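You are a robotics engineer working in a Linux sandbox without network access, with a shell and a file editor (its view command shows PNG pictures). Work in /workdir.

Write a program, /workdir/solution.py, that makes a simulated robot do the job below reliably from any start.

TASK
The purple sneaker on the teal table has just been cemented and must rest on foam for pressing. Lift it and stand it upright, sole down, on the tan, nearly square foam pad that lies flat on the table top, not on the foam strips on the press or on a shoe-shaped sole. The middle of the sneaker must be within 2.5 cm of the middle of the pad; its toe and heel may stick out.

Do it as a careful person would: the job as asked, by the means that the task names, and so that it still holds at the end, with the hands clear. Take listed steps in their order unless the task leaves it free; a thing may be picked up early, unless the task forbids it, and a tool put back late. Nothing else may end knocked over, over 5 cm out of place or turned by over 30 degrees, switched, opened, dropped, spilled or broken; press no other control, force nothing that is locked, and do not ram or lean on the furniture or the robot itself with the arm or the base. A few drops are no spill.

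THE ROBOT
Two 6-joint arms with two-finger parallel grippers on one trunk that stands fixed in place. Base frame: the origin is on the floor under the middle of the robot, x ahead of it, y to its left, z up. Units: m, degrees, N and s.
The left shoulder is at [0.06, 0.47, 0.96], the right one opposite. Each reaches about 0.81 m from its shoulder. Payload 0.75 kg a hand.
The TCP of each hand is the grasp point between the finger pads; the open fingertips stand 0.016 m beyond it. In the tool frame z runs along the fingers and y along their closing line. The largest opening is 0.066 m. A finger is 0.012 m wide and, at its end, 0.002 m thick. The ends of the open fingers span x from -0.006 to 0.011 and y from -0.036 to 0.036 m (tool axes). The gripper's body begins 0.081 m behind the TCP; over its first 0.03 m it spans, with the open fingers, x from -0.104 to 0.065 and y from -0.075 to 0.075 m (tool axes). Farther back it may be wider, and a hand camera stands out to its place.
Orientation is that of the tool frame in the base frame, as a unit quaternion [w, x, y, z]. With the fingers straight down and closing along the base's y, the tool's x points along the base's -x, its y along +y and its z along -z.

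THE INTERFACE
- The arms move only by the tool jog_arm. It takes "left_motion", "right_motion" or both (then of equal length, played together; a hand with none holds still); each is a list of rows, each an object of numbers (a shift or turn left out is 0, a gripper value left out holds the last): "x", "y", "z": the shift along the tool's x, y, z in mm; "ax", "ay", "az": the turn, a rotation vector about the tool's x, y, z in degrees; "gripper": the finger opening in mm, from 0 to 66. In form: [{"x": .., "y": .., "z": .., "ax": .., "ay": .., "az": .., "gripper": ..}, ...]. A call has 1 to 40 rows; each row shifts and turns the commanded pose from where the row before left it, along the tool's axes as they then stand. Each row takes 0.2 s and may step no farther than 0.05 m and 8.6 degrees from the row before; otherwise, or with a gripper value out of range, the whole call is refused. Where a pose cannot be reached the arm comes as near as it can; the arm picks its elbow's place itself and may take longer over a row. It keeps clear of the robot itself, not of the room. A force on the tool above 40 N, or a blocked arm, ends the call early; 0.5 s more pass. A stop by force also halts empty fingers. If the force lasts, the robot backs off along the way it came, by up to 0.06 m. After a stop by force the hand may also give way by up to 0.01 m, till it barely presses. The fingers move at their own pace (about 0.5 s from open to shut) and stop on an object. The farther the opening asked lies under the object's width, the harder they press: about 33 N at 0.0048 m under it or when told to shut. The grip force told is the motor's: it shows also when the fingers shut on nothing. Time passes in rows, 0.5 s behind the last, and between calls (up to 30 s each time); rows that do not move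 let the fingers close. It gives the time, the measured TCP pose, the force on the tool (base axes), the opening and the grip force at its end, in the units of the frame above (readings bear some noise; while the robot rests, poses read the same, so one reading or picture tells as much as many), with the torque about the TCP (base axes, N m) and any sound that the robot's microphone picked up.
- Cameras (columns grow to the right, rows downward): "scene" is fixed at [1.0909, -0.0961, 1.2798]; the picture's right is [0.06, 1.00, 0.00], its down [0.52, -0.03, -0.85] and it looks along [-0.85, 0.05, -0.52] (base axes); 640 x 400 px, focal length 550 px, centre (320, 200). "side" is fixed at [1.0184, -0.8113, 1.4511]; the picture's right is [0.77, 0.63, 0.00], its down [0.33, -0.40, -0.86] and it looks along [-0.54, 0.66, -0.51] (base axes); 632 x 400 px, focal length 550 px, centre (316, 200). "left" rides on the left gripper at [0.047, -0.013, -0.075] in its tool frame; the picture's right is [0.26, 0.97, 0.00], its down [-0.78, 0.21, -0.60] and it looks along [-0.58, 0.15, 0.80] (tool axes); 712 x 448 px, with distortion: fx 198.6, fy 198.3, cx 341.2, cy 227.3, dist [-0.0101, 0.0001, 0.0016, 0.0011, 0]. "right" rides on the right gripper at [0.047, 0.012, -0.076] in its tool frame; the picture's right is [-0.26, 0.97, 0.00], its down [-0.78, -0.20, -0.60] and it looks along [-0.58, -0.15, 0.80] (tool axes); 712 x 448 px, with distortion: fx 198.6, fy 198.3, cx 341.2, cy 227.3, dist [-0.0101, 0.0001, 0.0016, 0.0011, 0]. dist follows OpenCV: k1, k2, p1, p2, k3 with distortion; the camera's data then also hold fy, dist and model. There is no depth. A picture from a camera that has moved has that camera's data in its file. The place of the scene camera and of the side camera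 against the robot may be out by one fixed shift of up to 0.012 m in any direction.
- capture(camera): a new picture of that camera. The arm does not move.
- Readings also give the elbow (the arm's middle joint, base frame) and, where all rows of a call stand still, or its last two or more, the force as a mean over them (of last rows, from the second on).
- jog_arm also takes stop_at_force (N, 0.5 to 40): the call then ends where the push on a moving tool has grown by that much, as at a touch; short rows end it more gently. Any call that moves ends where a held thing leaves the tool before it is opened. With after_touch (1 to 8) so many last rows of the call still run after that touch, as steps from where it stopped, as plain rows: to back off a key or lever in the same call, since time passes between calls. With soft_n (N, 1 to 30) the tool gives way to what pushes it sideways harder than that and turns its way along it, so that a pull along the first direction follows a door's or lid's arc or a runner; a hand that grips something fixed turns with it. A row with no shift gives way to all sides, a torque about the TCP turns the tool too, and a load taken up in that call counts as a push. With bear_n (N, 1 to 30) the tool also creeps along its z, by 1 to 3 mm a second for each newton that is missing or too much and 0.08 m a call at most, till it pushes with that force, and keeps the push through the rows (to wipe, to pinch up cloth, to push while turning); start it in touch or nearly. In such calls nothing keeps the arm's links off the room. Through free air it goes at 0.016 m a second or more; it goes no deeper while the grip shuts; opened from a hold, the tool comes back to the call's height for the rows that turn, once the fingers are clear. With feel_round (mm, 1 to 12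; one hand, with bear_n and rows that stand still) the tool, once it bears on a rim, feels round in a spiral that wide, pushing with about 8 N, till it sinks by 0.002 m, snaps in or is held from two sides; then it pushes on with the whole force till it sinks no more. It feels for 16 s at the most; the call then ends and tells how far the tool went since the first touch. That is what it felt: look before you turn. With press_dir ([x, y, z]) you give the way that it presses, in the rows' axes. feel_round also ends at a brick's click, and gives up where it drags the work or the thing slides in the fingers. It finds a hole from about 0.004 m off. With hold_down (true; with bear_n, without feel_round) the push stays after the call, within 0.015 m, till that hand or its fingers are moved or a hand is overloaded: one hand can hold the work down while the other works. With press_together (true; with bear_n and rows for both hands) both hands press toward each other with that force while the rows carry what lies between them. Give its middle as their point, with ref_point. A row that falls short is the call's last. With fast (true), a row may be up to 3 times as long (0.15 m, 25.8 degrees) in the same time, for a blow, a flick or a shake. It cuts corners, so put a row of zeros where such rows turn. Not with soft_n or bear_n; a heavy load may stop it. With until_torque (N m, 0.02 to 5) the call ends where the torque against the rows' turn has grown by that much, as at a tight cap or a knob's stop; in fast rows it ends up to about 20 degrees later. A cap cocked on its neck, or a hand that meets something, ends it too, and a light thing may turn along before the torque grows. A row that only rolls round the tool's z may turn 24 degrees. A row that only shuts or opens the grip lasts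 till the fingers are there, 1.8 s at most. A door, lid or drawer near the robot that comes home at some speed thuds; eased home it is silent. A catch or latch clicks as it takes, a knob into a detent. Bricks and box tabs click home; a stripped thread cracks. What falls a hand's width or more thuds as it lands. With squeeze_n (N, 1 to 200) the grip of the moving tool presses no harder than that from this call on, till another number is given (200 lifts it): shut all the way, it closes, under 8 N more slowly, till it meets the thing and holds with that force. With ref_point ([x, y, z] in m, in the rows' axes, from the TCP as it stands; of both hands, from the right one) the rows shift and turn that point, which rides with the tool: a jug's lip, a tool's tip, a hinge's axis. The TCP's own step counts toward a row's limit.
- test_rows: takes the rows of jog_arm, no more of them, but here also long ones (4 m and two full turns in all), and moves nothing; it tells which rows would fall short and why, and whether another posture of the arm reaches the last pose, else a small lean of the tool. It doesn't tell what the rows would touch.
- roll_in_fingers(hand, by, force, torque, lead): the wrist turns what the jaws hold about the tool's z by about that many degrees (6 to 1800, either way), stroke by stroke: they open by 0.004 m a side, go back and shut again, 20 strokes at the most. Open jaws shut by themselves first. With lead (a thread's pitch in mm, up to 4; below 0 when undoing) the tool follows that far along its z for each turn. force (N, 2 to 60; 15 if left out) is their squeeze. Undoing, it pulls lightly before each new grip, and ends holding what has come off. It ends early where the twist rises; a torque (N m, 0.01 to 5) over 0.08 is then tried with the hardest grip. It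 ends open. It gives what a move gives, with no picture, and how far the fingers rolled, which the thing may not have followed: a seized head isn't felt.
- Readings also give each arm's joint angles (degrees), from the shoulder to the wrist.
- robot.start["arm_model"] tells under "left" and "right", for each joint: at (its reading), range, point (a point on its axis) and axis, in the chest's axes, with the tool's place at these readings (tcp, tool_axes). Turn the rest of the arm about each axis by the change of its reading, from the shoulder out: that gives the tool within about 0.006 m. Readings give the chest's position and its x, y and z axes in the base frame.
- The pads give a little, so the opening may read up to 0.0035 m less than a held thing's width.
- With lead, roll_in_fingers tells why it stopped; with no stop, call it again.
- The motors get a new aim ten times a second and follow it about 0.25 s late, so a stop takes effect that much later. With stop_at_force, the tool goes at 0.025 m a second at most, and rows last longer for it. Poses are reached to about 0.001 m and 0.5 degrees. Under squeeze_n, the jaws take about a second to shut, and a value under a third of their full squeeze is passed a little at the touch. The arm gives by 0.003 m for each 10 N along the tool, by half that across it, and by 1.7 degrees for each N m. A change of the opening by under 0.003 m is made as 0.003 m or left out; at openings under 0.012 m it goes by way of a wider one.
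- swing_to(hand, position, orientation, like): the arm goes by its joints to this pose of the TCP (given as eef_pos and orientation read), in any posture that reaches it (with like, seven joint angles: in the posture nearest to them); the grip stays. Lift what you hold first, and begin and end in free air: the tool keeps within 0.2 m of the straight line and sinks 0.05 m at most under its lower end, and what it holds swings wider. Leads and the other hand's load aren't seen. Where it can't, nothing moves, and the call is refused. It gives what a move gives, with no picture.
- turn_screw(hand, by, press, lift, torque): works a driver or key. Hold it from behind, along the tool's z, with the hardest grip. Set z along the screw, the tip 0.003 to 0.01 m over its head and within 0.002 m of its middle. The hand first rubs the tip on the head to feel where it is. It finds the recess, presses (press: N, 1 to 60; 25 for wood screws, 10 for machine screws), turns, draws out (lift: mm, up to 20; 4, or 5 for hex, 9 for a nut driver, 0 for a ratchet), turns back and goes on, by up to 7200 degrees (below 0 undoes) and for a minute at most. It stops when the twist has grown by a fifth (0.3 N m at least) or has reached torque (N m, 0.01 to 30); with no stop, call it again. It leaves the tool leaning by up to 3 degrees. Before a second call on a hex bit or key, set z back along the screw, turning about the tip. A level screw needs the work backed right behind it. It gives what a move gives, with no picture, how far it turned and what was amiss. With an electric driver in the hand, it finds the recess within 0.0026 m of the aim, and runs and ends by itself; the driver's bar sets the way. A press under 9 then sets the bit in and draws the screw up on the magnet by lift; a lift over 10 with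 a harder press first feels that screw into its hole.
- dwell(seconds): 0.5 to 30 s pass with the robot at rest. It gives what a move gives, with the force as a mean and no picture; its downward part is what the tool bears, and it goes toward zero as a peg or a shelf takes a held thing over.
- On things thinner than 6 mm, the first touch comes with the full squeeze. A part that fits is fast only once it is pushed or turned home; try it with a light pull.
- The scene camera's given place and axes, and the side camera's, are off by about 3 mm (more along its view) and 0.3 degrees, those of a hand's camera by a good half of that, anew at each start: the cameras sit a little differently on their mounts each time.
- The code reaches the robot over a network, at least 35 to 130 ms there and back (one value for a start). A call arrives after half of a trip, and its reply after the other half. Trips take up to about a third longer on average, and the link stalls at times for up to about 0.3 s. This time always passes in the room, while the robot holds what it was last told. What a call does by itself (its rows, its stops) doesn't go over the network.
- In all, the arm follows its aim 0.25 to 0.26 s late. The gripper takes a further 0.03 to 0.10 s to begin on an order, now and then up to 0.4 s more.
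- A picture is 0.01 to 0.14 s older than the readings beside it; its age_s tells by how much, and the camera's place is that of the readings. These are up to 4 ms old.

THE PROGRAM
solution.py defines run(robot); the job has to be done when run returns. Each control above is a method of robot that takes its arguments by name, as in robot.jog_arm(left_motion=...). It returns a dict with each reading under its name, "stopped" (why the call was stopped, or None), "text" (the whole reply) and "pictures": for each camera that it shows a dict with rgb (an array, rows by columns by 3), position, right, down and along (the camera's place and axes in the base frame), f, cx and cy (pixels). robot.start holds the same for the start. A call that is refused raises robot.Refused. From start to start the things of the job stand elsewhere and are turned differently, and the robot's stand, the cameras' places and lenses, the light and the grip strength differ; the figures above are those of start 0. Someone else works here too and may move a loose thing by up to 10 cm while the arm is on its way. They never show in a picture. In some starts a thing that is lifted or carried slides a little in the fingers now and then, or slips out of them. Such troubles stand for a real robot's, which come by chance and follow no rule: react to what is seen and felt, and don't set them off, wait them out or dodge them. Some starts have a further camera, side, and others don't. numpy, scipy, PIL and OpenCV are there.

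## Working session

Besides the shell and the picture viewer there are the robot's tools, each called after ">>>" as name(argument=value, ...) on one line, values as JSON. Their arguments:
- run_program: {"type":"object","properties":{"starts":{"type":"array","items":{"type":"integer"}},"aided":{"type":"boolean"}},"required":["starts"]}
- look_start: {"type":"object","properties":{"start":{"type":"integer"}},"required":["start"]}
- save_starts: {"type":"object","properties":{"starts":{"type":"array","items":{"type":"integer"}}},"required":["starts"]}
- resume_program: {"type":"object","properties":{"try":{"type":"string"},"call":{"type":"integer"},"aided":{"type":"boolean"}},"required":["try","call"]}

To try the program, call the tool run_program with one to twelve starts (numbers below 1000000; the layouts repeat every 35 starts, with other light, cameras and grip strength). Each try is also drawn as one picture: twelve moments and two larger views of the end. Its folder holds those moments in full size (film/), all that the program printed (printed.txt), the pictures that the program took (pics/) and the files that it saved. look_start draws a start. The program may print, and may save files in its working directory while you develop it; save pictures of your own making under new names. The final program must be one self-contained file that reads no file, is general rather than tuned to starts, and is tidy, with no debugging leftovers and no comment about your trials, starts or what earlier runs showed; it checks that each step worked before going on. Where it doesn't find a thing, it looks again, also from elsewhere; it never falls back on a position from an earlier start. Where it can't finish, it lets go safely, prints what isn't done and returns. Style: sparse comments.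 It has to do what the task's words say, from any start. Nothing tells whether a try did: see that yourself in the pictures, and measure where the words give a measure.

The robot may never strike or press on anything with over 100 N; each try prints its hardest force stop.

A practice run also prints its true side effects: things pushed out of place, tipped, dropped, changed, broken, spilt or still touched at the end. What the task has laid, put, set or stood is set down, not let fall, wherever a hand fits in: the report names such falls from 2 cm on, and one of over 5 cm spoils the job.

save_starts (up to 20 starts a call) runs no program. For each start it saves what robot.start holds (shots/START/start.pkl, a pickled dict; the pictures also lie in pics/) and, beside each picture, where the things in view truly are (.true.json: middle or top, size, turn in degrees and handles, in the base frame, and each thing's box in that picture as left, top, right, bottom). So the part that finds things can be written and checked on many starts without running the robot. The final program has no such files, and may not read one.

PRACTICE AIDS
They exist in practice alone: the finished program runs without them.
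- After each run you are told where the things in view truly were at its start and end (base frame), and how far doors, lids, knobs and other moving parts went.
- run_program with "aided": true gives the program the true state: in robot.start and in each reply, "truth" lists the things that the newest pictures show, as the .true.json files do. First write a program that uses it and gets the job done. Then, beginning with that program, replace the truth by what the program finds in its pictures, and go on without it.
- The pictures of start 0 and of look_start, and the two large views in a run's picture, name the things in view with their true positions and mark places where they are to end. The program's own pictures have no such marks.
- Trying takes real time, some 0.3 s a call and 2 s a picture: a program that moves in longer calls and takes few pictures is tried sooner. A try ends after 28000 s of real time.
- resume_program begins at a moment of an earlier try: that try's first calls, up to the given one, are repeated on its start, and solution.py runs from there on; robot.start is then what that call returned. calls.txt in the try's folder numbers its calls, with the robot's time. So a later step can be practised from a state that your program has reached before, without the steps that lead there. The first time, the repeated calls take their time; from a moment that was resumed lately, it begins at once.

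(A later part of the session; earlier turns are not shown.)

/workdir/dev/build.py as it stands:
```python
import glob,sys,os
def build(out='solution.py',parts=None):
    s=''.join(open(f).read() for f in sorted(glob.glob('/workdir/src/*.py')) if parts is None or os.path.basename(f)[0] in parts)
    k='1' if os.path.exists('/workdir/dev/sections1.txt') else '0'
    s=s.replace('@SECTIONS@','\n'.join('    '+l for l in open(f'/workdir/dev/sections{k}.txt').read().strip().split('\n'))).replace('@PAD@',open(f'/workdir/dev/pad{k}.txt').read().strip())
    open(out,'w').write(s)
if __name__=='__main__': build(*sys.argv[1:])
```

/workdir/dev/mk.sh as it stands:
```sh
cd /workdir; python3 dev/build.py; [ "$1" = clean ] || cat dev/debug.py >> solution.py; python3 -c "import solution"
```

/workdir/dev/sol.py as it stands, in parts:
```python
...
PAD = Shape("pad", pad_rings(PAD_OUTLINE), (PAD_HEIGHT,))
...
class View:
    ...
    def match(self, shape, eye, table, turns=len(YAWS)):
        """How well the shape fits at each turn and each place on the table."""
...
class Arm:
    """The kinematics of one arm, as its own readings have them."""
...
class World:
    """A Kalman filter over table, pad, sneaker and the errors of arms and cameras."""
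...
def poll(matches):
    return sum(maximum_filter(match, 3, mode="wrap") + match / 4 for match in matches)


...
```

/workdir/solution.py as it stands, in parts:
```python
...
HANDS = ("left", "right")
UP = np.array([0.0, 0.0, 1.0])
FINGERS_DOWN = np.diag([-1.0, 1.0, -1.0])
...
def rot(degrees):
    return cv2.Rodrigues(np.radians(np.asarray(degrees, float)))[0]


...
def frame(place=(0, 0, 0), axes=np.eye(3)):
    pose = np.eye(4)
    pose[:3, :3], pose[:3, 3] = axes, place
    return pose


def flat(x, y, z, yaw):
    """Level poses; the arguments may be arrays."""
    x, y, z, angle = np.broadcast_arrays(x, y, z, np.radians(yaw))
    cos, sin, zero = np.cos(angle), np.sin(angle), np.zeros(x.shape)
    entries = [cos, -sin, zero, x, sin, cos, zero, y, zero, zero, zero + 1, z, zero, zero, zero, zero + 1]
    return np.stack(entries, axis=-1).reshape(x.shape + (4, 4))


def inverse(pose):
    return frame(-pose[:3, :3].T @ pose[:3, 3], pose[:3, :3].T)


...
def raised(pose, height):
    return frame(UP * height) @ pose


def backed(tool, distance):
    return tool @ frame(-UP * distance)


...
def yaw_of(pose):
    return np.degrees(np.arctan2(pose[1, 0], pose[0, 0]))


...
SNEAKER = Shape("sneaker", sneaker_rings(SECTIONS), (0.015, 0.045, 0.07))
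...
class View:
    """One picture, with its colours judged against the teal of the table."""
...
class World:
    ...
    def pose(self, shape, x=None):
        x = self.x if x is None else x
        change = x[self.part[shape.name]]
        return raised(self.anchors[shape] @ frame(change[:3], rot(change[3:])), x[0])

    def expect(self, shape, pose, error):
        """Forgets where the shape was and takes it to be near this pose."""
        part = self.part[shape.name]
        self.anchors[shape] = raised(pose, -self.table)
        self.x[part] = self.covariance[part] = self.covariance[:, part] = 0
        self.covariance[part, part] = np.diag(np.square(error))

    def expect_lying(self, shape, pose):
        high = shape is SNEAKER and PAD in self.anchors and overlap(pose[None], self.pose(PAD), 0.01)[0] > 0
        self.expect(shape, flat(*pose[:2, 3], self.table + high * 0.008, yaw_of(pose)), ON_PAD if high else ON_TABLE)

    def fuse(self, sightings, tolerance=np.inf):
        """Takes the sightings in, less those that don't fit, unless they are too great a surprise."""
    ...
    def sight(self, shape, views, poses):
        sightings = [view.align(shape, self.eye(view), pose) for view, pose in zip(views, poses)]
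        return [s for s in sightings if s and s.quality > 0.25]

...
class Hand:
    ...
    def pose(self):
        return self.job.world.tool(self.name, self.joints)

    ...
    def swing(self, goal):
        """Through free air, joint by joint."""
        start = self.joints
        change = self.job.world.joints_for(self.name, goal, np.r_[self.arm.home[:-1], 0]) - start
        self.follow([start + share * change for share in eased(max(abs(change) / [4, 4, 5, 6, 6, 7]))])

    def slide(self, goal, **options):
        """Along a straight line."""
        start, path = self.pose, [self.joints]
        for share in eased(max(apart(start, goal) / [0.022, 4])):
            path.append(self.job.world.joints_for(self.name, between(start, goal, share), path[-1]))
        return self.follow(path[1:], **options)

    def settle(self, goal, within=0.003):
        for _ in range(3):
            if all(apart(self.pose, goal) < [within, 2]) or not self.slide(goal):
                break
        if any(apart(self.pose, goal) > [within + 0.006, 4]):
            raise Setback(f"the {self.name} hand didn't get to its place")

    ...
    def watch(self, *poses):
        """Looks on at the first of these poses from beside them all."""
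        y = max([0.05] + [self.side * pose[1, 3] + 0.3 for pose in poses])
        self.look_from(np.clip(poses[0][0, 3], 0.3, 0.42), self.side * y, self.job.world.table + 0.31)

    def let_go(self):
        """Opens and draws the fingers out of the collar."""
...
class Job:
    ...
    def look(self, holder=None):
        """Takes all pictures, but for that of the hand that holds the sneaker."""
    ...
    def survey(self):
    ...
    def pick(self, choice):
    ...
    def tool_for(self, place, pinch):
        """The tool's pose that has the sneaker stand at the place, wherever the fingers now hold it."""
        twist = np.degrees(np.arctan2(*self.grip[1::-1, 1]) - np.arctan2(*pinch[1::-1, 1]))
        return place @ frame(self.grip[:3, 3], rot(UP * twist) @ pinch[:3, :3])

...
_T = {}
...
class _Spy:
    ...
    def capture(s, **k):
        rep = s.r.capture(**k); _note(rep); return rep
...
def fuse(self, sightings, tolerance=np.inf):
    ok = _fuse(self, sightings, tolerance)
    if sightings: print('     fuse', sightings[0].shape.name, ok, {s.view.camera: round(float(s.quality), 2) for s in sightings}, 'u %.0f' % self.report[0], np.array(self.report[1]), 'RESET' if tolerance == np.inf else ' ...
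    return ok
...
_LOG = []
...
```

View /workdir/dev/t.png

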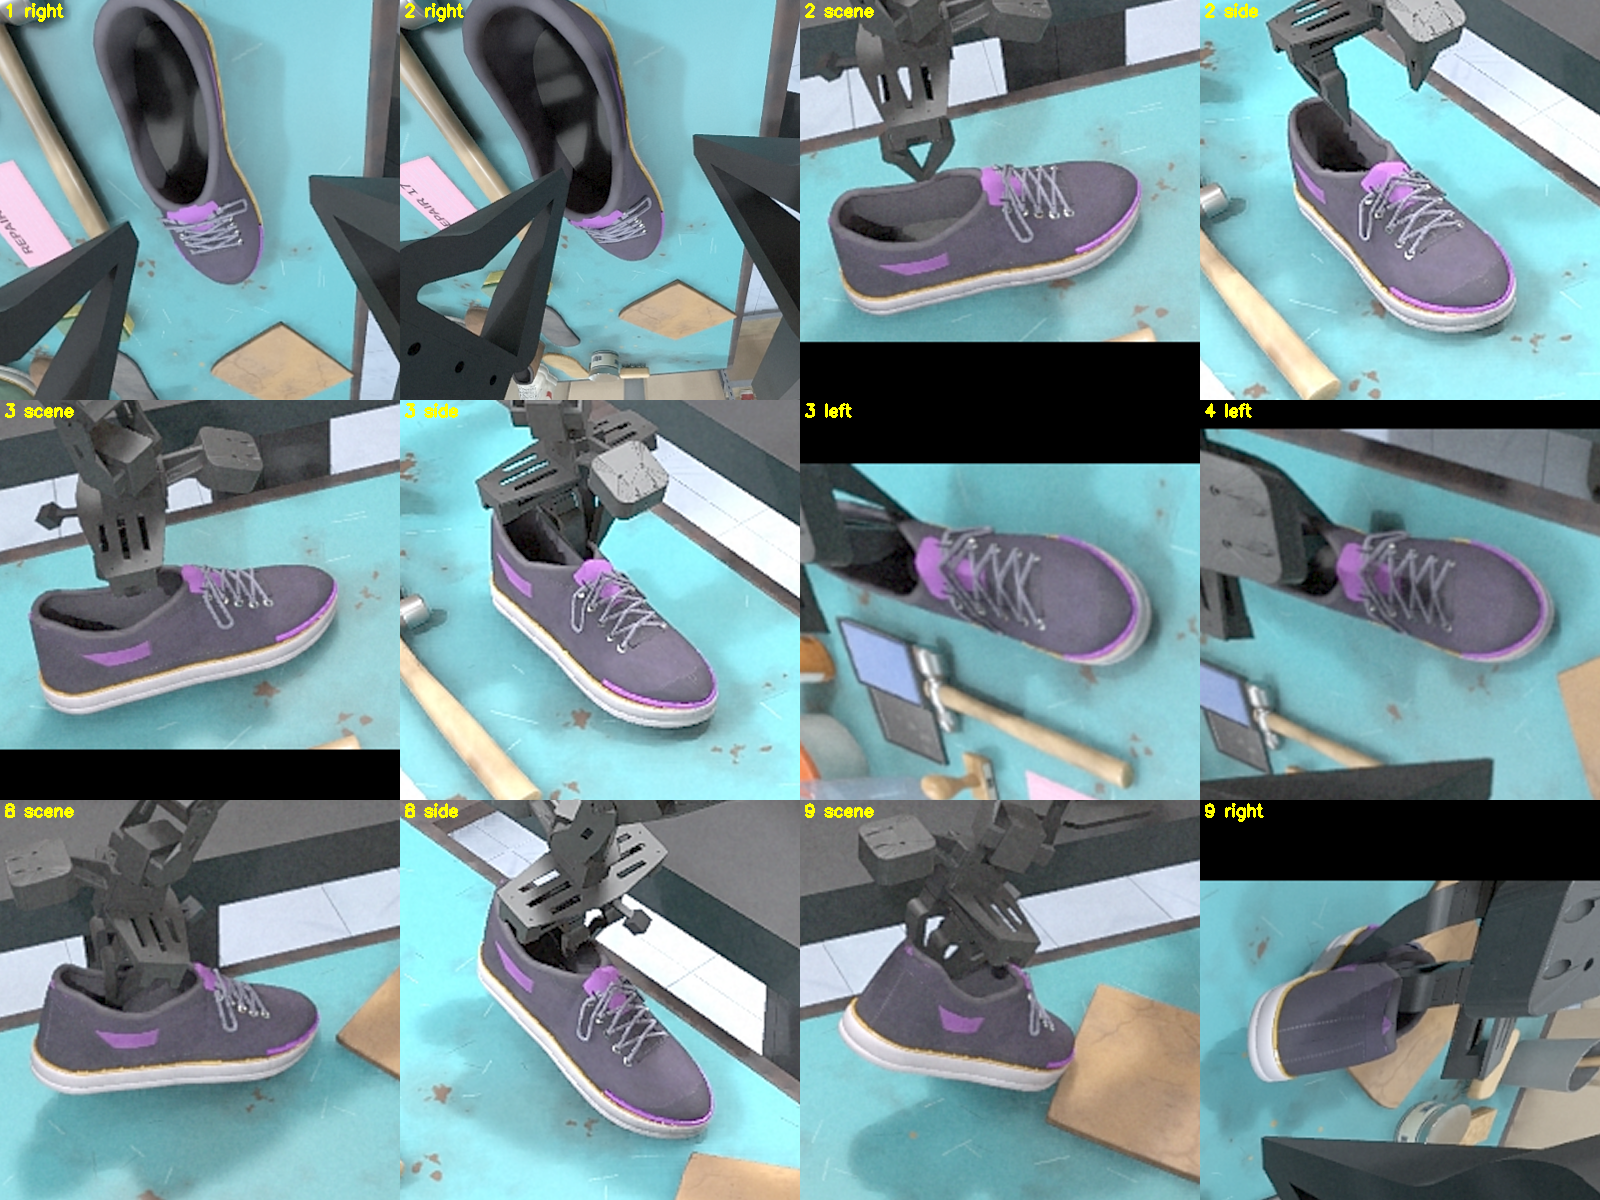

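```bash
cd /workdir; cat > dev/exp1.py <<'EOF'


IN_HAND = (0.012, 0.012, 0.015, 12, 15, 6)
def trial(job, name, x, y, z, pitch, turned=0, home=None):
    hand = job.hands[name]
    axes = rot((0, -pitch, 0)) @ rot(UP * turned) @ FINGERS_DOWN
    grip = frame((x, y, z), axes); job.pinches = [(name, grip, 0)]
    job.look(); sn = job.world.pose(SNEAKER)
    hand.swing(backed(sn @ grip, 0.12)); hand.settle(backed(sn @ grip, 0.075), 0.008); job.look()
    tag = f'TRIAL x {x} y {y} z {z} pitch {pitch} turned {turned}'
    try: job.pick(0)
    except Setback as e:
        print(tag, e); hand.let_go(); return
    def state(k):
        for _ in range(2):
            views = [View(c, job.robot.capture(camera=c)['pictures'][c], job.hands[c].joints if c in HANDS else None) for c in job.cameras if c != name] if _ == 0 else views
            held = hand.pose @ inverse(job.grip); job.world.expect(SNEAKER, held, IN_HAND)
            if job.world.fuse(job.world.sight(SNEAKER, views, [held] * 3), 1e6): job.grip = inverse(job.world.pose(SNEAKER)) @ hand.pose
        _LOG.append(([(v.camera, v.picture, v.joints) for v in views], held, {k.name: v for k, v in _T.items()}))
        p = job.world.pose(SNEAKER); r = job.readings
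        print(tag, k, 'grip', job.grip[:3, 3] * 1000, 'toe down %.1f roll %.1f' % (-np.degrees(np.arcsin(p[2, 0])), np.degrees(np.arcsin(p[2, 1]))), 'true tilt', _T[SNEAKER]['tilt'], 'rise', round(_T[SNEAKER]['centre'][2] - 0.759, 3), 'of', round(hand.pose[2, 3] - start[2, 3], 3), 'w', r[name + '_gripper_width'], r[name + '_grasp_force'], 'log', len(_LOG) - 1)
    start = hand.pose; up = raised(start, 0.06)
    hand.slide(up); state('lifted ')
    for d in (-0.06, 0.06, -0.06, 0): hand.slide(frame((0, d, 0)) @ up)
    job.robot.dwell(seconds=5); state('carried')
    if hand.holding:
        tool = job.tool_for(home, grip); hand.slide(raised(tool, 0.05)); hand.slide(raised(tool, -0.002))
    hand.let_go(); job.world.expect_lying(SNEAKER, home)

def _run(robot):
    job = Job(robot); job.survey(); home = job.world.pose(SNEAKER); home = flat(*home[:3, 3], yaw_of(home))
    job.hands['left'].watch(home)
    for t in TRIALS: trial(job, 'right', *t, home=home)
EOF
bash dev/mk.sh; cat dev/exp1.py >> solution.py; cat >> solution.py <<'EOF'
TRIALS=[(-.045,.03,.055,0),(-.035,.03,.055,0),(-.027,.028,.06,0),(-.035,.03,.042,0),(-.025,.03,.05,20),(-.035,.03,.05,10),(-.04,.03,.05,-10),(-.045,.03,.045,-20),(-.035,-.035,.055,0),(-.035,-.035,.042,0),(-.025,-.035,.05,20),(-.035,.03,.07,0),(-.124,0,.06,0,90),(-.045,.03,.055,0)]
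EOF
```

```text
(no output)
```

>>> run_program(starts=[8,12], aided=true)

```text
start 8: the program ran to its end; ended at 508 s after 431 calls; force stops 0; side effects: none; picture: runs/009_start8/film.png
truly, at the start (base frame, m): freshly cemented purple sneaker middle [0.381, -0.152, 0.759], turned 90.0 degrees; foam pad middle [0.346, 0.228, 0.716], turned 34.0 degrees; sponge middle [0.6, 0.025, 0.726]; black rubber sole middle [0.644, 0.21, 0.714], turned -90.0 degrees; hammer middle [0.515, -0.19, 0.724], turned -92.0 degrees; tin lid middle [0.58, 0.45, 0.76], turned -100.0 degrees; index card middle [0.608, -0.15, 0.711], turned -90.0 degrees; cement tin middle [0.58, 0.45, 0.736], turned -100.0 degrees; rubber stamp middle [0.605, -0.285, 0.749], turned -180.0 degrees; brown soleless shoe middle [0.751, 0.22, 0.75], turned -89.0 degrees
truly, at the end (base frame, m): freshly cemented purple sneaker middle [0.388, -0.149, 0.759], turned 92.0 degrees; foam pad middle [0.346, 0.228, 0.716], turned 34.0 degrees; hammer middle [0.515, -0.19, 0.724], turned -92.0 degrees; rubber stamp middle [0.605, -0.285, 0.749], turned -180.0 degrees; index card middle [0.608, -0.15, 0.711], turned -90.0 degrees; ink pad middle [0.54, -0.405, 0.718], turned -90.0 degrees; small spray bottle trigger middle [0.525, -0.521, 0.89], turned to -0.0 degrees (shut 0.0, open 20.0); sponge middle [0.6, 0.025, 0.726]; black rubber sole middle [0.644, 0.21, 0.714], turned -90.0 degrees; small spray bottle middle [0.535, -0.55, 0.822], turned -70.0 degrees; plastic cup middle [0.685, -0.435, 0.77], turned 90.0 degrees; tin lid middle [0.58, 0.45, 0.76], turned -100.0 degrees
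truly, parts that move: small spray bottle trigger turns from 0 (shut) to 20 (open) degrees: -0 at the start, -0 to -0 on the way, -0 at the end
 'side': 0.84} u 1 [1.9 4.7 3.  1.7] 
     fuse sneaker True {'scene': 0.9, 'right': 0.86, 'left': 0.73, 'side': 0.86} u 5 [5.7 5.9 9.7 5.1] 
LOOK [True, True] | pad [352.1 227.4 710.9] yaw 33.5 tilt 0.7 ERR [ 6.1 -0.6  0.9] -0.5 truetilt 0 | sneaker [ 382.1 -125.7  712.4] yaw 91.5 tilt 0.2 ERR [ 5.  -2.8  2.4] -0.5 truetilt 0
  t478.3 right rows 1  grip 40 F [-1.5, -1.7, 3.6] w 0.04 f 0.0  
  t479.1 right rows 1   F [2.2, 2.5, 6.2] w 0.04 f 0.0  
     slide to [ 349. -173.  831.] err [-0.3  0.4  2.8] 0.1deg
  t482.4 right rows 5 {'stop_at_force': 15}  F [-0.2, 0.3, 5.2] w 0.04 f 0.0  
     slide to [ 353. -172.  767.] err [-0.6 -1.7 -1. ] 0.7deg
  t483.5 right rows 1  grip 0 F [-2.1, -1.0, 8.0] w 0.0056 f 21.3  
  t485.1 right rows 5   F [-1.4, -1.3, -11.8] w 0.0053 f 21.0  
     slide to [ 353. -173.  825.] err [ 0.   0.4 -3.2] 0.5deg
     fuse sneaker True {'scene': 0.71, 'left': 0.55, 'side': 0.71} u 3 [20.6 46.4] 
     fuse sneaker True {'scene': 0.71, 'left': 0.55, 'side': 0.72} u 2 [18.9 46.9] 
TRIAL x -0.045 y 0.03 z 0.055 pitch 0 turned 0 lifted  grip [-46.9  22.4  51.4] toe down 4.0 roll -0.0 true tilt 5 rise 0.055 of 0.057 w 0.0053 21.0 log 53
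  t487.5 right rows 5   F [11.5, 11.1, -7.9] w 0.0053 f 20.9  
     slide to [ 353. -233.  825.] err [0.1 1.1 1.6] 0.7deg
  t489.9 right rows 9   F [-10.6, -14.6, -1.2] w 0.0053 f 21.1  
     slide to [ 353. -113.  825.] err [0.6 0.8 1.9] 0.4deg
  t492.4 right rows 9   F [12.1, 11.3, -8.0] w 0.0053 f 21.1  
     slide to [ 353. -233.  825.] err [-0.9 -0.7 -4.1] 0.5deg
  t494.0 right rows 5   F [-10.2, -12.2, -0.7] w 0.0053 f 21.0  
     slide to [ 353. -173.  825.] err [ 3.2 -2.1  3.6] 0.6deg
     fuse sneaker True {'scene': 0.73, 'left': 0.54, 'side': 0.73} u 1 [17.8 46.2] 
     fuse sneaker True {'scene': 0.73, 'left': 0.55, 'side': 0.74} u 1 [18.2 46.2] 
TRIAL x -0.045 y 0.03 z 0.055 pitch 0 turned 0 carried grip [-47.1  21.4  52.8] toe down 4.9 roll -1.4 true tilt 6 rise 0.061 of 0.063 w 0.0053 21.0 log 54
  t501.3 right rows 2   F [12.1, 12.9, -9.2] w 0.0054 f 20.9  
     slide to [ 361. -199.  816.] err [-3.4  0.7 -3. ] 0.8deg
  t502.8 right rows 4   F [1.3, 0.9, 6.3] w 0.0054 f 21.6  
     slide to [ 361. -199.  764.] err [ 2.7 -1.4  3.7] 0.6deg
  t503.8 right rows 1  grip 40 F [3.2, 2.9, 5.6] w 0.0403 f 0.0  
  t506.7 right rows 11   F [2.8, 0.9, -8.1] w 0.0403 f 0.0  
     slide to [ 363. -201.  911.] err [-1.7  4.8  1.4] 0.7deg
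  t507.7 right rows 1  grip 66 F [-1.3, -1.0, -8.8] w 0.0659 f 0.1

start 12: the program ran to its end; ended at 445 s after 383 calls; force stops 10, the hardest at 75 N; side effects: none; picture: runs/009_start12/film.png
truly, at the start (base frame, m): freshly cemented purple sneaker middle [0.338, -0.144, 0.759], turned 90.0 degrees; foam pad middle [0.33, 0.108, 0.716], turned -90.0 degrees; tin lid middle [0.63, 0.35, 0.76], turned -100.0 degrees; cement tin middle [0.63, 0.35, 0.736], turned -100.0 degrees; black rubber sole middle [0.694, 0.11, 0.714], turned -90.0 degrees; nail brush middle [0.565, 0.455, 0.727], turned 170.0 degrees; sponge middle [0.65, -0.075, 0.726]; hammer middle [0.565, -0.29, 0.724], turned -92.0 degrees
truly, at the end (base frame, m): freshly cemented purple sneaker middle [0.324, -0.129, 0.759], turned 92.0 degrees; foam pad middle [0.333, 0.157, 0.716], turned -97.0 degrees; hammer middle [0.565, -0.29, 0.724], turned -92.0 degrees; tin lid middle [0.63, 0.35, 0.76], turned -100.0 degrees; cement tin middle [0.63, 0.35, 0.736], turned -100.0 degrees; sponge middle [0.65, -0.075, 0.726]; black rubber sole middle [0.694, 0.11, 0.714], turned -90.0 degrees; nail brush middle [0.565, 0.455, 0.727], turned 170.0 degrees; index card middle [0.658, -0.25, 0.711], turned -90.0 degrees; rubber stamp middle [0.655, -0.385, 0.749], turned -180.0 degrees
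truly, parts that move: small spray bottle trigger turns from 0 (shut) to 20 (open) degrees: -0 at the start, -0 to -0 on the way, -0 at the end
666.3] yaw -7.7 tilt 3.0 ERR [ 41.4  12.4 -43.7] 89.3 truetilt 0 | sneaker [ 327.5 -117.7  672.8] yaw 91.2 tilt 0.3 ERR [ 14.5  -3.  -37.2] 2.2 truetilt 0
  t416.1 right rows 1  grip 40 F [2.5, 3.0, 6.1] w 0.04 f 0.1  
  t416.9 right rows 1   F [1.4, 2.3, 5.3] w 0.04 f 0.1  
     slide to [ 299. -164.  792.] err [0.5 0.6 1.9] 0.1deg
  t420.1 right rows 5 {'stop_at_force': 15}  F [1.7, 3.2, 4.8] w 0.04 f 0.0  
     slide to [ 298. -164.  727.] err [ 1.7 -2.3  1.3] 0.4deg
  t421.1 right rows 1  grip 0 F [-1.1, -3.4, 3.5] w 0.0051 f 32.8  
  t422.7 right rows 5   F [0.5, -0.4, -12.1] w 0.0051 f 32.8  
     slide to [ 300. -166.  788.] err [-0.8  1.  -1.3] 0.6deg
     fuse sneaker True {'scene': 0.31, 'left': 0.75, 'side': 0.55} u 36 [ 6.7 16.9 18.4] 
     fuse sneaker True {'scene': 0.33, 'left': 0.82, 'side': 0.56} u 4 [ 5.1 14.7 16.2] 
TRIAL x -0.045 y 0.03 z 0.055 pitch 0 turned 0 lifted  grip [-51.6  20.6  39.9] toe down 0.6 roll -1.5 true tilt 4 rise 0.062 of 0.058 w 0.0051 32.8 log 47
  t424.7 right rows 5   F [9.8, 11.5, -7.9] w 0.0051 f 32.3  
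     slide to [ 300. -226.  788.] err [-0.6 -0.1 -0.3] 0.3deg
  t427.1 right rows 9   F [-8.0, -13.8, 0.1] w 0.0051 f 33.5  
     slide to [ 300. -106.  788.] err [ 0.3 -0.4  0.6] 0.6deg
  t429.5 right rows 9   F [9.0, 11.6, -7.9] w 0.0051 f 32.7  
     slide to [ 300. -226.  788.] err [-0.4 -0.5 -2.7] 0.4deg
  t431.1 right rows 5   F [-7.9, -12.2, -1.0] w 0.0051 f 32.6  
     slide to [ 300. -166.  788.] err [ 0.8 -0.2  2.5] 0.1deg
     fuse sneaker True {'scene': 0.34, 'left': 0.79, 'side': 0.56} u 1 [ 4.3 10.   8.8] 
     fuse sneaker True {'scene': 0.32, 'left': 0.75, 'side': 0.56} u 1 [ 4.2  9.4 14.2] 
TRIAL x -0.045 y 0.03 z 0.055 pitch 0 turned 0 carried grip [-51.9  21.6  40.2] toe down 5.0 roll -1.4 true tilt 6 rise 0.062 of 0.062 w 0.0051 32.6 log 48
  t438.9 right rows 6   F [-1.0, 4.1, 31.9] w 0.0058 f 33.2  
     slide to [ 313. -189.  715.] err [ 1.1  5.9 12.3] 1.3deg
  t440.0 right rows 5   F [-3.3, -2.7, 4.1] w 0.0051 f 33.0 stopped in row 3 (right hand): the force on the tool passed its limit at 47 N (the readings are from after the stop); the commanded pose is now the measured one 
     slide to [ 313. -189.  663.] err [ 1.1  6.5 62. ] 1.9deg
  t441.4 right rows 1  grip 40 F [-1.1, -0.8, 1.2] w 0.04 f 0.1  
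  t444.2 right rows 11   F [-0.3, -0.6, -8.4] w 0.04 f 0.0  
     slide to [ 313. -187.  871.] err [ 2.5 -1.   1.4] 0.5deg
  t445.1 right rows 1  grip 66 F [1.4, 1.1, -8.5] w 0.0659 f 0.1
```

```bash
cd /workdir; grep TRIAL runs/009_start8/printed.txt; echo; grep TRIAL runs/009_start12/printed.txt; head -24 runs/009_start12/printed.txt | cut -c1-220
```

```text
TRIAL x -0.045 y 0.03 z 0.055 pitch 0 turned 0 lifted  grip [-46.9  22.2  53.5] toe down 5.4 roll 0.8 true tilt 6 rise 0.056 of 0.058 w 0.0054 20.5 log 3
TRIAL x -0.045 y 0.03 z 0.055 pitch 0 turned 0 carried grip [-47.   22.2  54.2] toe down 5.5 roll -0.9 true tilt 7 rise 0.059 of 0.061 w 0.0053 21.3 log 4
TRIAL x -0.035 y 0.03 z 0.055 pitch 0 turned 0 lifted  grip [-42.   21.6  52.4] toe down 3.4 roll 1.1 true tilt 5 rise 0.058 of 0.058 w 0.005 20.2 log 7
TRIAL x -0.035 y 0.03 z 0.055 pitch 0 turned 0 carried grip [-43.4  22.   51.1] toe down 10.5 roll 1.0 true tilt 11 rise 0.057 of 0.062 w 0.005 21.3 log 8
TRIAL x -0.027 y 0.028 z 0.06 pitch 0 turned 0 lifted  grip [-37.9  17.8  62.9] toe down -1.4 roll -11.8 true tilt 7 rise 0.061 of 0.055 w 0.0056 21.7 log 11
TRIAL x -0.027 y 0.028 z 0.06 pitch 0 turned 0 carried grip [-38.2  14.7  65.1] toe down -2.3 roll -14.7 true tilt 8 rise 0.07 of 0.063 w 0.0056 20.4 log 12
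TRIAL x -0.035 y 0.03 z 0.042 pitch 0 turned 0 lifted  grip [-46.4  22.6  40.5] toe down 2.7 roll -0.7 true tilt 4 rise 0.059 of 0.058 w 0.0038 21.1 log 15
TRIAL x -0.035 y 0.03 z 0.042 pitch 0 turned 0 carried grip [-46.7  24.3  39. ] toe down 9.1 roll 2.6 true tilt 9 rise 0.057 of 0.061 w 0.0038 21.1 log 16
TRIAL x -0.025 y 0.03 z 0.05 pitch 20 turned 0 lifted  grip [-25.1  15.4  53.1] toe down -1.1 roll -13.5 true tilt 6 rise 0.06 of 0.055 w 0.0118 20.6 log 19
TRIAL x -0.025 y 0.03 z 0.05 pitch 20 turned 0 carried grip [-24.8  13.5  54.5] toe down -1.5 roll -16.4 true tilt 7 rise 0.066 of 0.06 w 0.0117 21.4 log 20
TRIAL x -0.035 y 0.03 z 0.05 pitch 10 turned 0 lifted  grip [-33.8  20.1  53.6] toe down -0.7 roll -4.7 true tilt 5 rise 0.059 of 0.054 w 0.0045 20.5 log 23
TRIAL x -0.035 y 0.03 z 0.05 pitch 10 turned 0 carried grip [-34.1  16.6  57.6] toe down -1.5 roll -11.6 true tilt 6 rise 0.066 of 0.06 w 0.0045 20.9 log 24
TRIAL x -0.04 y 0.03 z 0.05 pitch -10 turned 0 lifted  grip [-52.7  23.1  49.9] toe down 6.5 roll 1.7 true tilt 7 rise 0.053 of 0.055 w 0.0051 20.9 log 27
TRIAL x -0.04 y 0.03 z 0.05 pitch -10 turned 0 carried grip [-55.5  25.5  48. ] toe down 22.6 roll 4.4 true tilt 23 rise 0.043 of 0.061 w 0.0051 21.3 log 28
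TRIAL x -0.045 y 0.03 z 0.045 pitch -20 turned 0 the fingers met something on their way into the collar
TRIAL x -0.035 y -0.035 z 0.055 pitch 0 turned 0 lifted  grip [-39.9 -33.6  57.6] toe down 6.2 roll 9.0 true tilt 8 rise 0.056 of 0.055 w 0.0048 21.1 log 33
TRIAL x -0.035 y -0.035 z 0.055 pitch 0 turned 0 carried grip [-40.1 -33.7  58.2] toe down 6.2 roll 7.8 true tilt 7 rise 0.065 of 0.065 w 0.0046 21.0 log 34
TRIAL x -0.035 y -0.035 z 0.042 pitch 0 turned 0 lifted  grip [-50.5 -33.6  23.6] toe down 3.4 roll -4.0 true tilt 7 rise 0.061 of 0.056 w 0.0032 21.5 log 37
TRIAL x -0.035 y -0.035 z 0.042 pitch 0 turned 0 carried grip [-50.6 -34.1  30.8] toe down 7.5 roll -2.3 true tilt 7 rise 0.059 of 0.062 w 0.0034 20.6 log 38
TRIAL x -0.025 y -0.035 z 0.05 pitch 20 turned 0 lifted  grip [-26.6 -45.8  48.9] toe down -0.6 roll -2.8 true tilt 10 rise 0.061 of 0.055 w 0.0109 21.8 log 41
TRIAL x -0.025 y -0.035 z 0.05 pitch 20 turned 0 carried grip [-25.4 -42.4  42.3] toe down -3.4 roll -7.3 true tilt 9 rise 0.067 of 0.062 w 0.0107 21.0 log 42
TRIAL x -0.035 y 0.03 z 0.07 pitch 0 turned 0 lifted  grip [-36.8  17.1  69.1] toe down -0.6 roll -10.9 true tilt 7 rise 0.063 of 0.058 w 0.0062 20.7 log 45
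TRIAL x -0.035 y 0.03 z 0.07 pitch 0 turned 0 carried grip [-36.8  17.2  69.2] toe down -0.8 roll -11.0 true tilt 7 rise 0.069 of 0.063 w 0.0062 20.2 log 46
TRIAL x -0.124 y 0 z 0.06 pitch 0 turned 90 lifted  grip [-122.1   -0.2   62.9] toe down -11.1 roll -1.0 true tilt 11 rise 0.08 of 0.06 w 0.0146 21.3 log 49
TRIAL x -0.124 y 0 z 0.06 pitch 0 turned 90 carried grip [-106.5   -3.1   68.9] toe down -16.9 roll -1.3 true tilt 14 rise 0.088 of 0.061 w 0.0114 21.3 log 50
TRIAL x -0.045 y 0.03 z 0.055 pitch 0 turned 0 lifted  grip [-46.9  22.4  51.4] toe down 4.0 roll -0.0 true tilt 5 rise 0.055 of 0.057 w 0.0053 21.0 log 53
TRIAL x -0.045 y 0.03 z 0.055 pitch 0 turned 0 carried grip [-47.1  21.4  52.8] toe down 4.9 roll -1.4 true tilt 6 rise 0.061 of 0.063 w 0.0053 21.0 log 54

TRIAL x -0.045 y 0.03 z 0.055 pitch 0 turned 0 lifted  grip [-57.4  24.3  49.2] toe down 0.5 roll -2.7 true tilt 5 rise 0.063 of 0.063 w 0.0045 32.9 log 3
TRIAL x -0.045 y 0.03 z 0.055 pitch 0 turned 0 carried grip [-58.7  23.   50.6] toe down 2.1 roll -3.9 true tilt 5 rise 0.057 of 0.064 w 0.0045 33.1 log 4
TRIAL x -0.035 y 0.03 z 0.055 pitch 0 turned 0 lifted  grip [-48.9  26.1  39.9] toe down 1.1 roll -2.7 true tilt 2 rise 0.06 of 0.059 w 0.0045 33.2 log 7
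TRIAL x -0.035 y 0.03 z 0.055 pitch 0 turned 0 carried grip [-49.2  26.5  40.9] toe down 2.5 roll -2.6 true tilt 2 rise 0.06 of 0.062 w 0.0045 32.8 log 8
TRIAL x -0.027 y 0.028 z 0.06 pitch 0 turned 0 the fingers met something on their way into the collar
TRIAL x -0.035 y 0.03 z 0.042 pitch 0 turned 0 lifted  grip [-50.6  24.2  65.6] toe down 11.0 roll -3.8 true tilt 11 rise 0.019 of 0.056 w 0.0061 33.0 log 13
TRIAL x -0.035 y 0.03 z 0.042 pitch 0 turned 0 carried grip [-60.   19.6  80.1] toe down 4.8 roll -11.5 true tilt 9 rise 0.007 of 0.058 w 0.0038 33.2 log 14
TRIAL x -0.025 y 0.03 z 0.05 pitch 20 turned 0 lifted  grip [-33.4  28.5  29.2] toe down 1.2 roll -7.1 true tilt 9 rise 0.061 of 0.056 w 0.009 32.9 log 17
TRIAL x -0.025 y 0.03 z 0.05 pitch 20 turned 0 carried grip [-37.1  31.3  28. ] toe down 11.6 roll -5.8 true tilt 12 rise 0.062 of 0.06 w 0.0067 32.8 log 18
TRIAL x -0.035 y 0.03 z 0.05 pitch 10 turned 0 lifted  grip [-42.5  28.2  60.5] toe down 17.2 roll 0.2 true tilt 16 rise 0.027 of 0.056 w 0.0064 32.5 log 21
TRIAL x -0.035 y 0.03 z 0.05 pitch 10 turned 0 carried grip [-42.1  29.3  60.9] toe down 19.8 roll -1.1 true tilt 18 rise 0.03 of 0.06 w 0.0058 33.4 log 22
TRIAL x -0.04 y 0.03 z 0.05 pitch -10 turned 0 the fingers met something on their way into the collar
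TRIAL x -0.045 y 0.03 z 0.045 pitch -20 turned 0 the fingers met something on their way into the collar
TRIAL x -0.035 y -0.035 z 0.055 pitch 0 turned 0 the fingers met something on their way into the collar
TRIAL x -0.035 y -0.035 z 0.042 pitch 0 turned 0 lifted  grip [-53.6 -45.1  40.1] toe down 7.5 roll -13.9 true tilt 18 rise 0.033 of 0.056 w 0.0042 33.1 log 31
TRIAL x -0.035 y -0.035 z 0.042 pitch 0 turned 0 carried grip [-51.2 -43.5  52. ] toe down 14.2 roll -14.5 true tilt 21 rise 0.035 of 0.064 w 0.0045 32.9 log 32
TRIAL x -0.025 y -0.035 z 0.05 pitch 20 turned 0 lifted  grip [-54.8 -45.3  61. ] toe down 8.1 roll -2.9 true tilt 1 rise -0.001 of 0.06 w 0.0077 17.4 log 35
TRIAL x -0.025 y -0.035 z 0.05 pitch 20 turned 0 carried grip [-55.8 -51.5  55.1] toe down 2.1 roll -3.3 true tilt 0 rise 0.0 of 0.061 w 0.0 25.5 log 36
TRIAL x -0.035 y 0.03 z 0.07 pitch 0 turned 0 lifted  grip [-15.4  23.   51.4] toe down -2.3 roll -10.5 true tilt 8 rise 0.062 of 0.056 w 0.0061 32.7 log 39
TRIAL x -0.035 y 0.03 z 0.07 pitch 0 turned 0 carried grip [-24.5  48.5  33.4] toe down -4.1 roll -24.8 true tilt 9 rise 0.066 of 0.061 w 0.0058 33.0 log 40
TRIAL x -0.124 y 0 z 0.06 pitch 0 turned 90 lifted  grip [-114.5    5.3   36.4] toe down -0.5 roll -13.9 true tilt 9 rise 0.078 of 0.058 w 0.015 32.6 log 43
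TRIAL x -0.124 y 0 z 0.06 pitch 0 turned 90 carried grip [-116.4    9.    33.8] toe down -1.4 roll -13.8 true tilt 10 rise 0.082 of 0.061 w 0.015 33.2 log 44
TRIAL x -0.045 y 0.03 z 0.055 pitch 0 turned 0 lifted  grip [-51.6  20.6  39.9] toe down 0.6 roll -1.5 true tilt 4 rise 0.062 of 0.058 w 0.0051 32.8 log 47
TRIAL x -0.045 y 0.03 z 0.055 pitch 0 turned 0 carried grip [-51.9  21.6  40.2] toe down 5.0 roll -1.4 true tilt 6 rise 0.062 of 0.062 w 0.0051 32.6 log 48
  t2.6 right rows 10   F [11.8, 6.4, 5.9] w 0.0659 f 0.1  
     swing to [ 330. -270. 1040.] err [-0.8  0.   1.7] 0.7deg
  t5.6 left rows 12   F [12.9, -7.7, 5.1] w 0.0659 f 0.0  
     swing to [ 330.  270. 1040.] err [-0.1  0.6  0.7] 0.7deg
     fuse pad True {'scene': 0.64, 'right': 0.73, 'left': 0.68, 'side': 0.64} u 127 [ 9.7  5.9 10.  31.9] RESET
     fuse sneaker True {'scene': 0.42, 'right': 0.48, 'left': 0.9, 'side': 0.72} u 69 [21.6 40.6 47.5] RESET
LOOK [True, True] | pad [352.9 129.7 615.1] yaw -0.2 tilt 0.6 ERR [ 22.9  21.8 -94.9] 89.8 truetilt 0 | sneaker [ 333.3 -136.6  624.5] yaw 91.1 tilt 2.9 ERR [ -2.5   8.5 -85.5] 1.1 truetilt 0
  t11.7 left rows 8   F [-3.1, 4.2, 4.6] w 0.0659 f 0.0  
     swing to [333. 163. 925.] err [-2.4  0.4 -3. ] 1.2deg
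     fuse pad False {'scene': 0.69, 'right': 0.75, 'left': 0.62, 'side': 0.64} u 47 [ 9.  12.2 16.6 23.3] 
     fuse pad True {'scene': 0.69, 'right': 0.75, 'left': 0.62, 'side': 0.64} u 46 [ 8.3  9.4 16.  25.4] RESET
     fuse sneaker False {'scene': 0.42, 'right': 0.96, 'left': 0.96, 'side': 0.72} u 350 [ 35.   61.5  57.4 110.3] 
     fuse sneaker True {'scene': 0.41, 'right': 0.96, 'left': 0.93, 'side': 0.72} u 242 [40.7 40.8] RESET
LOOK [True, True] | pad [367.6 125.  649.7] yaw -0.6 tilt 2.4 ERR [ 37.6  17.2 -60.3] 89.4 truetilt 0 | sneaker [ 350.7 -145.2  652. ] yaw 90.4 tilt 1.5 ERR [ 13.4  -2.2 -58. ] 0.4 truetilt 0
  t18.3 right rows 20   F [-7.0, -8.6, 2.2] w 0.0659 f 0.1  
     swing to [ 323. -194.  826.] err [ 3.4  1.  -0.1] 0.1deg
  t19.7 right rows 4   F [2.0, 2.6, 6.2] w 0.0659 f 0.1  
     slide to [ 323. -193.  781.] err [-3.1 -1.6 -3.2] 0.5deg
     fuse pad True {'scene': 0.68, 'right': 0.64, 'left': 0.6, 'side': 0.63} u 26 [ 6.  10.  10.1 24. ] 
     fuse sneaker False {'scene': 0.41, 'right': 0.84, 'left': 0.8, 'side': 0.51} u 139 [33.9 18.5 65.4 89.8] 
     fuse sneaker True {'scene': 0.41, 'right': 0.81, 'left': 0.83, 'side': 0.5} u 77 [30.6 28.3 56.6] RESET
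LOOK [True, True] | pad [362.7 123.1 644.5] yaw -0.4 tilt 2.4 ERR [ 32.8  15.4 -65.6] 89.6 truetilt 0 | sneaker [ 348.4 -145.   658.5] yaw 91.3 tilt 2.2 ERR [ 10.8   0.9 -51.5] 1.3 truetilt 0
  t22.1 right rows 1  grip 40 F [1.6, 2.4, 6.1] w 0.04 f 0.1  
  t23.1 right rows 2   F [-8.9, -11.3, 0.7] w 0.04 f 0.1  
```

```bash
cd /workdir; cat > dev/t_init.py <<'EOF'
import sys,time,pickle; sys.path.insert(0,'dev')
import build; build.build('dev/sol.py','abcdef')
from sol import *
np.set_printoptions(precision=2,suppress=True,linewidth=200)
st,L=pickle.load(open('runs/009_start12/log.pkl','rb'))
arms={h:Arm(st,h) for h in HANDS}; W=World(arms,st['pictures']); views=[View(*v) for v in L[0][0]]
for z in np.arange(.56,.8,.02):
    M=[v.match(PAD,v.given,z,18) for v in views]; P=poll(M); S=poll([v.match(SNEAKER,v.given,z) for v in views])
    print(round(z,2),P.max().round(2),np.unravel_index(P.argmax(),P.shape)[0],np.array([m.max() for m in M]),S.max().round(2))
cv2.imwrite('dev/t.png',np.vstack([np.hstack([cv2.resize(v.picture['rgb'][:,:,::-1],(400,250)) for v in views]),np.hstack([cv2.resize((np.dstack([v.purple+v.teal*.5,v.teal*.5+v.tan*.7,v.purple*.6+v.tan]).clip(0,1)*255).astype(np.uint8),(400,250)) for v in views])]))
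EOF
python3 dev/t_init.py
```

```text
0.56 1.22 17 [0.65 0.35 0.34 0.74] 1.56
0.58 1.33 17 [0.77 0.47 0.36 0.76] 1.73
0.6 1.49 0 [0.8  0.55 0.49 0.76] 1.96
0.62 1.75 0 [0.8  0.68 0.65 0.77] 2.15
0.64 1.97 0 [0.79 0.63 0.75 0.74] 2.38
0.66 2.54 17 [0.83 0.71 0.73 0.87] 2.81
0.68 3.69 9 [0.85 0.82 0.77 0.91] 3.05
0.7 3.98 9 [0.89 0.83 0.9  0.94] 3.12
0.72 3.43 9 [0.93 0.71 0.9  0.93] 2.74
0.74 2.93 9 [0.95 0.56 0.66 0.95] 2.35
0.76 2.06 9 [0.77 0.4  0.47 0.95] 1.73
0.78 1.49 9 [0.75 0.24 0.5  0.82] 1.16
```

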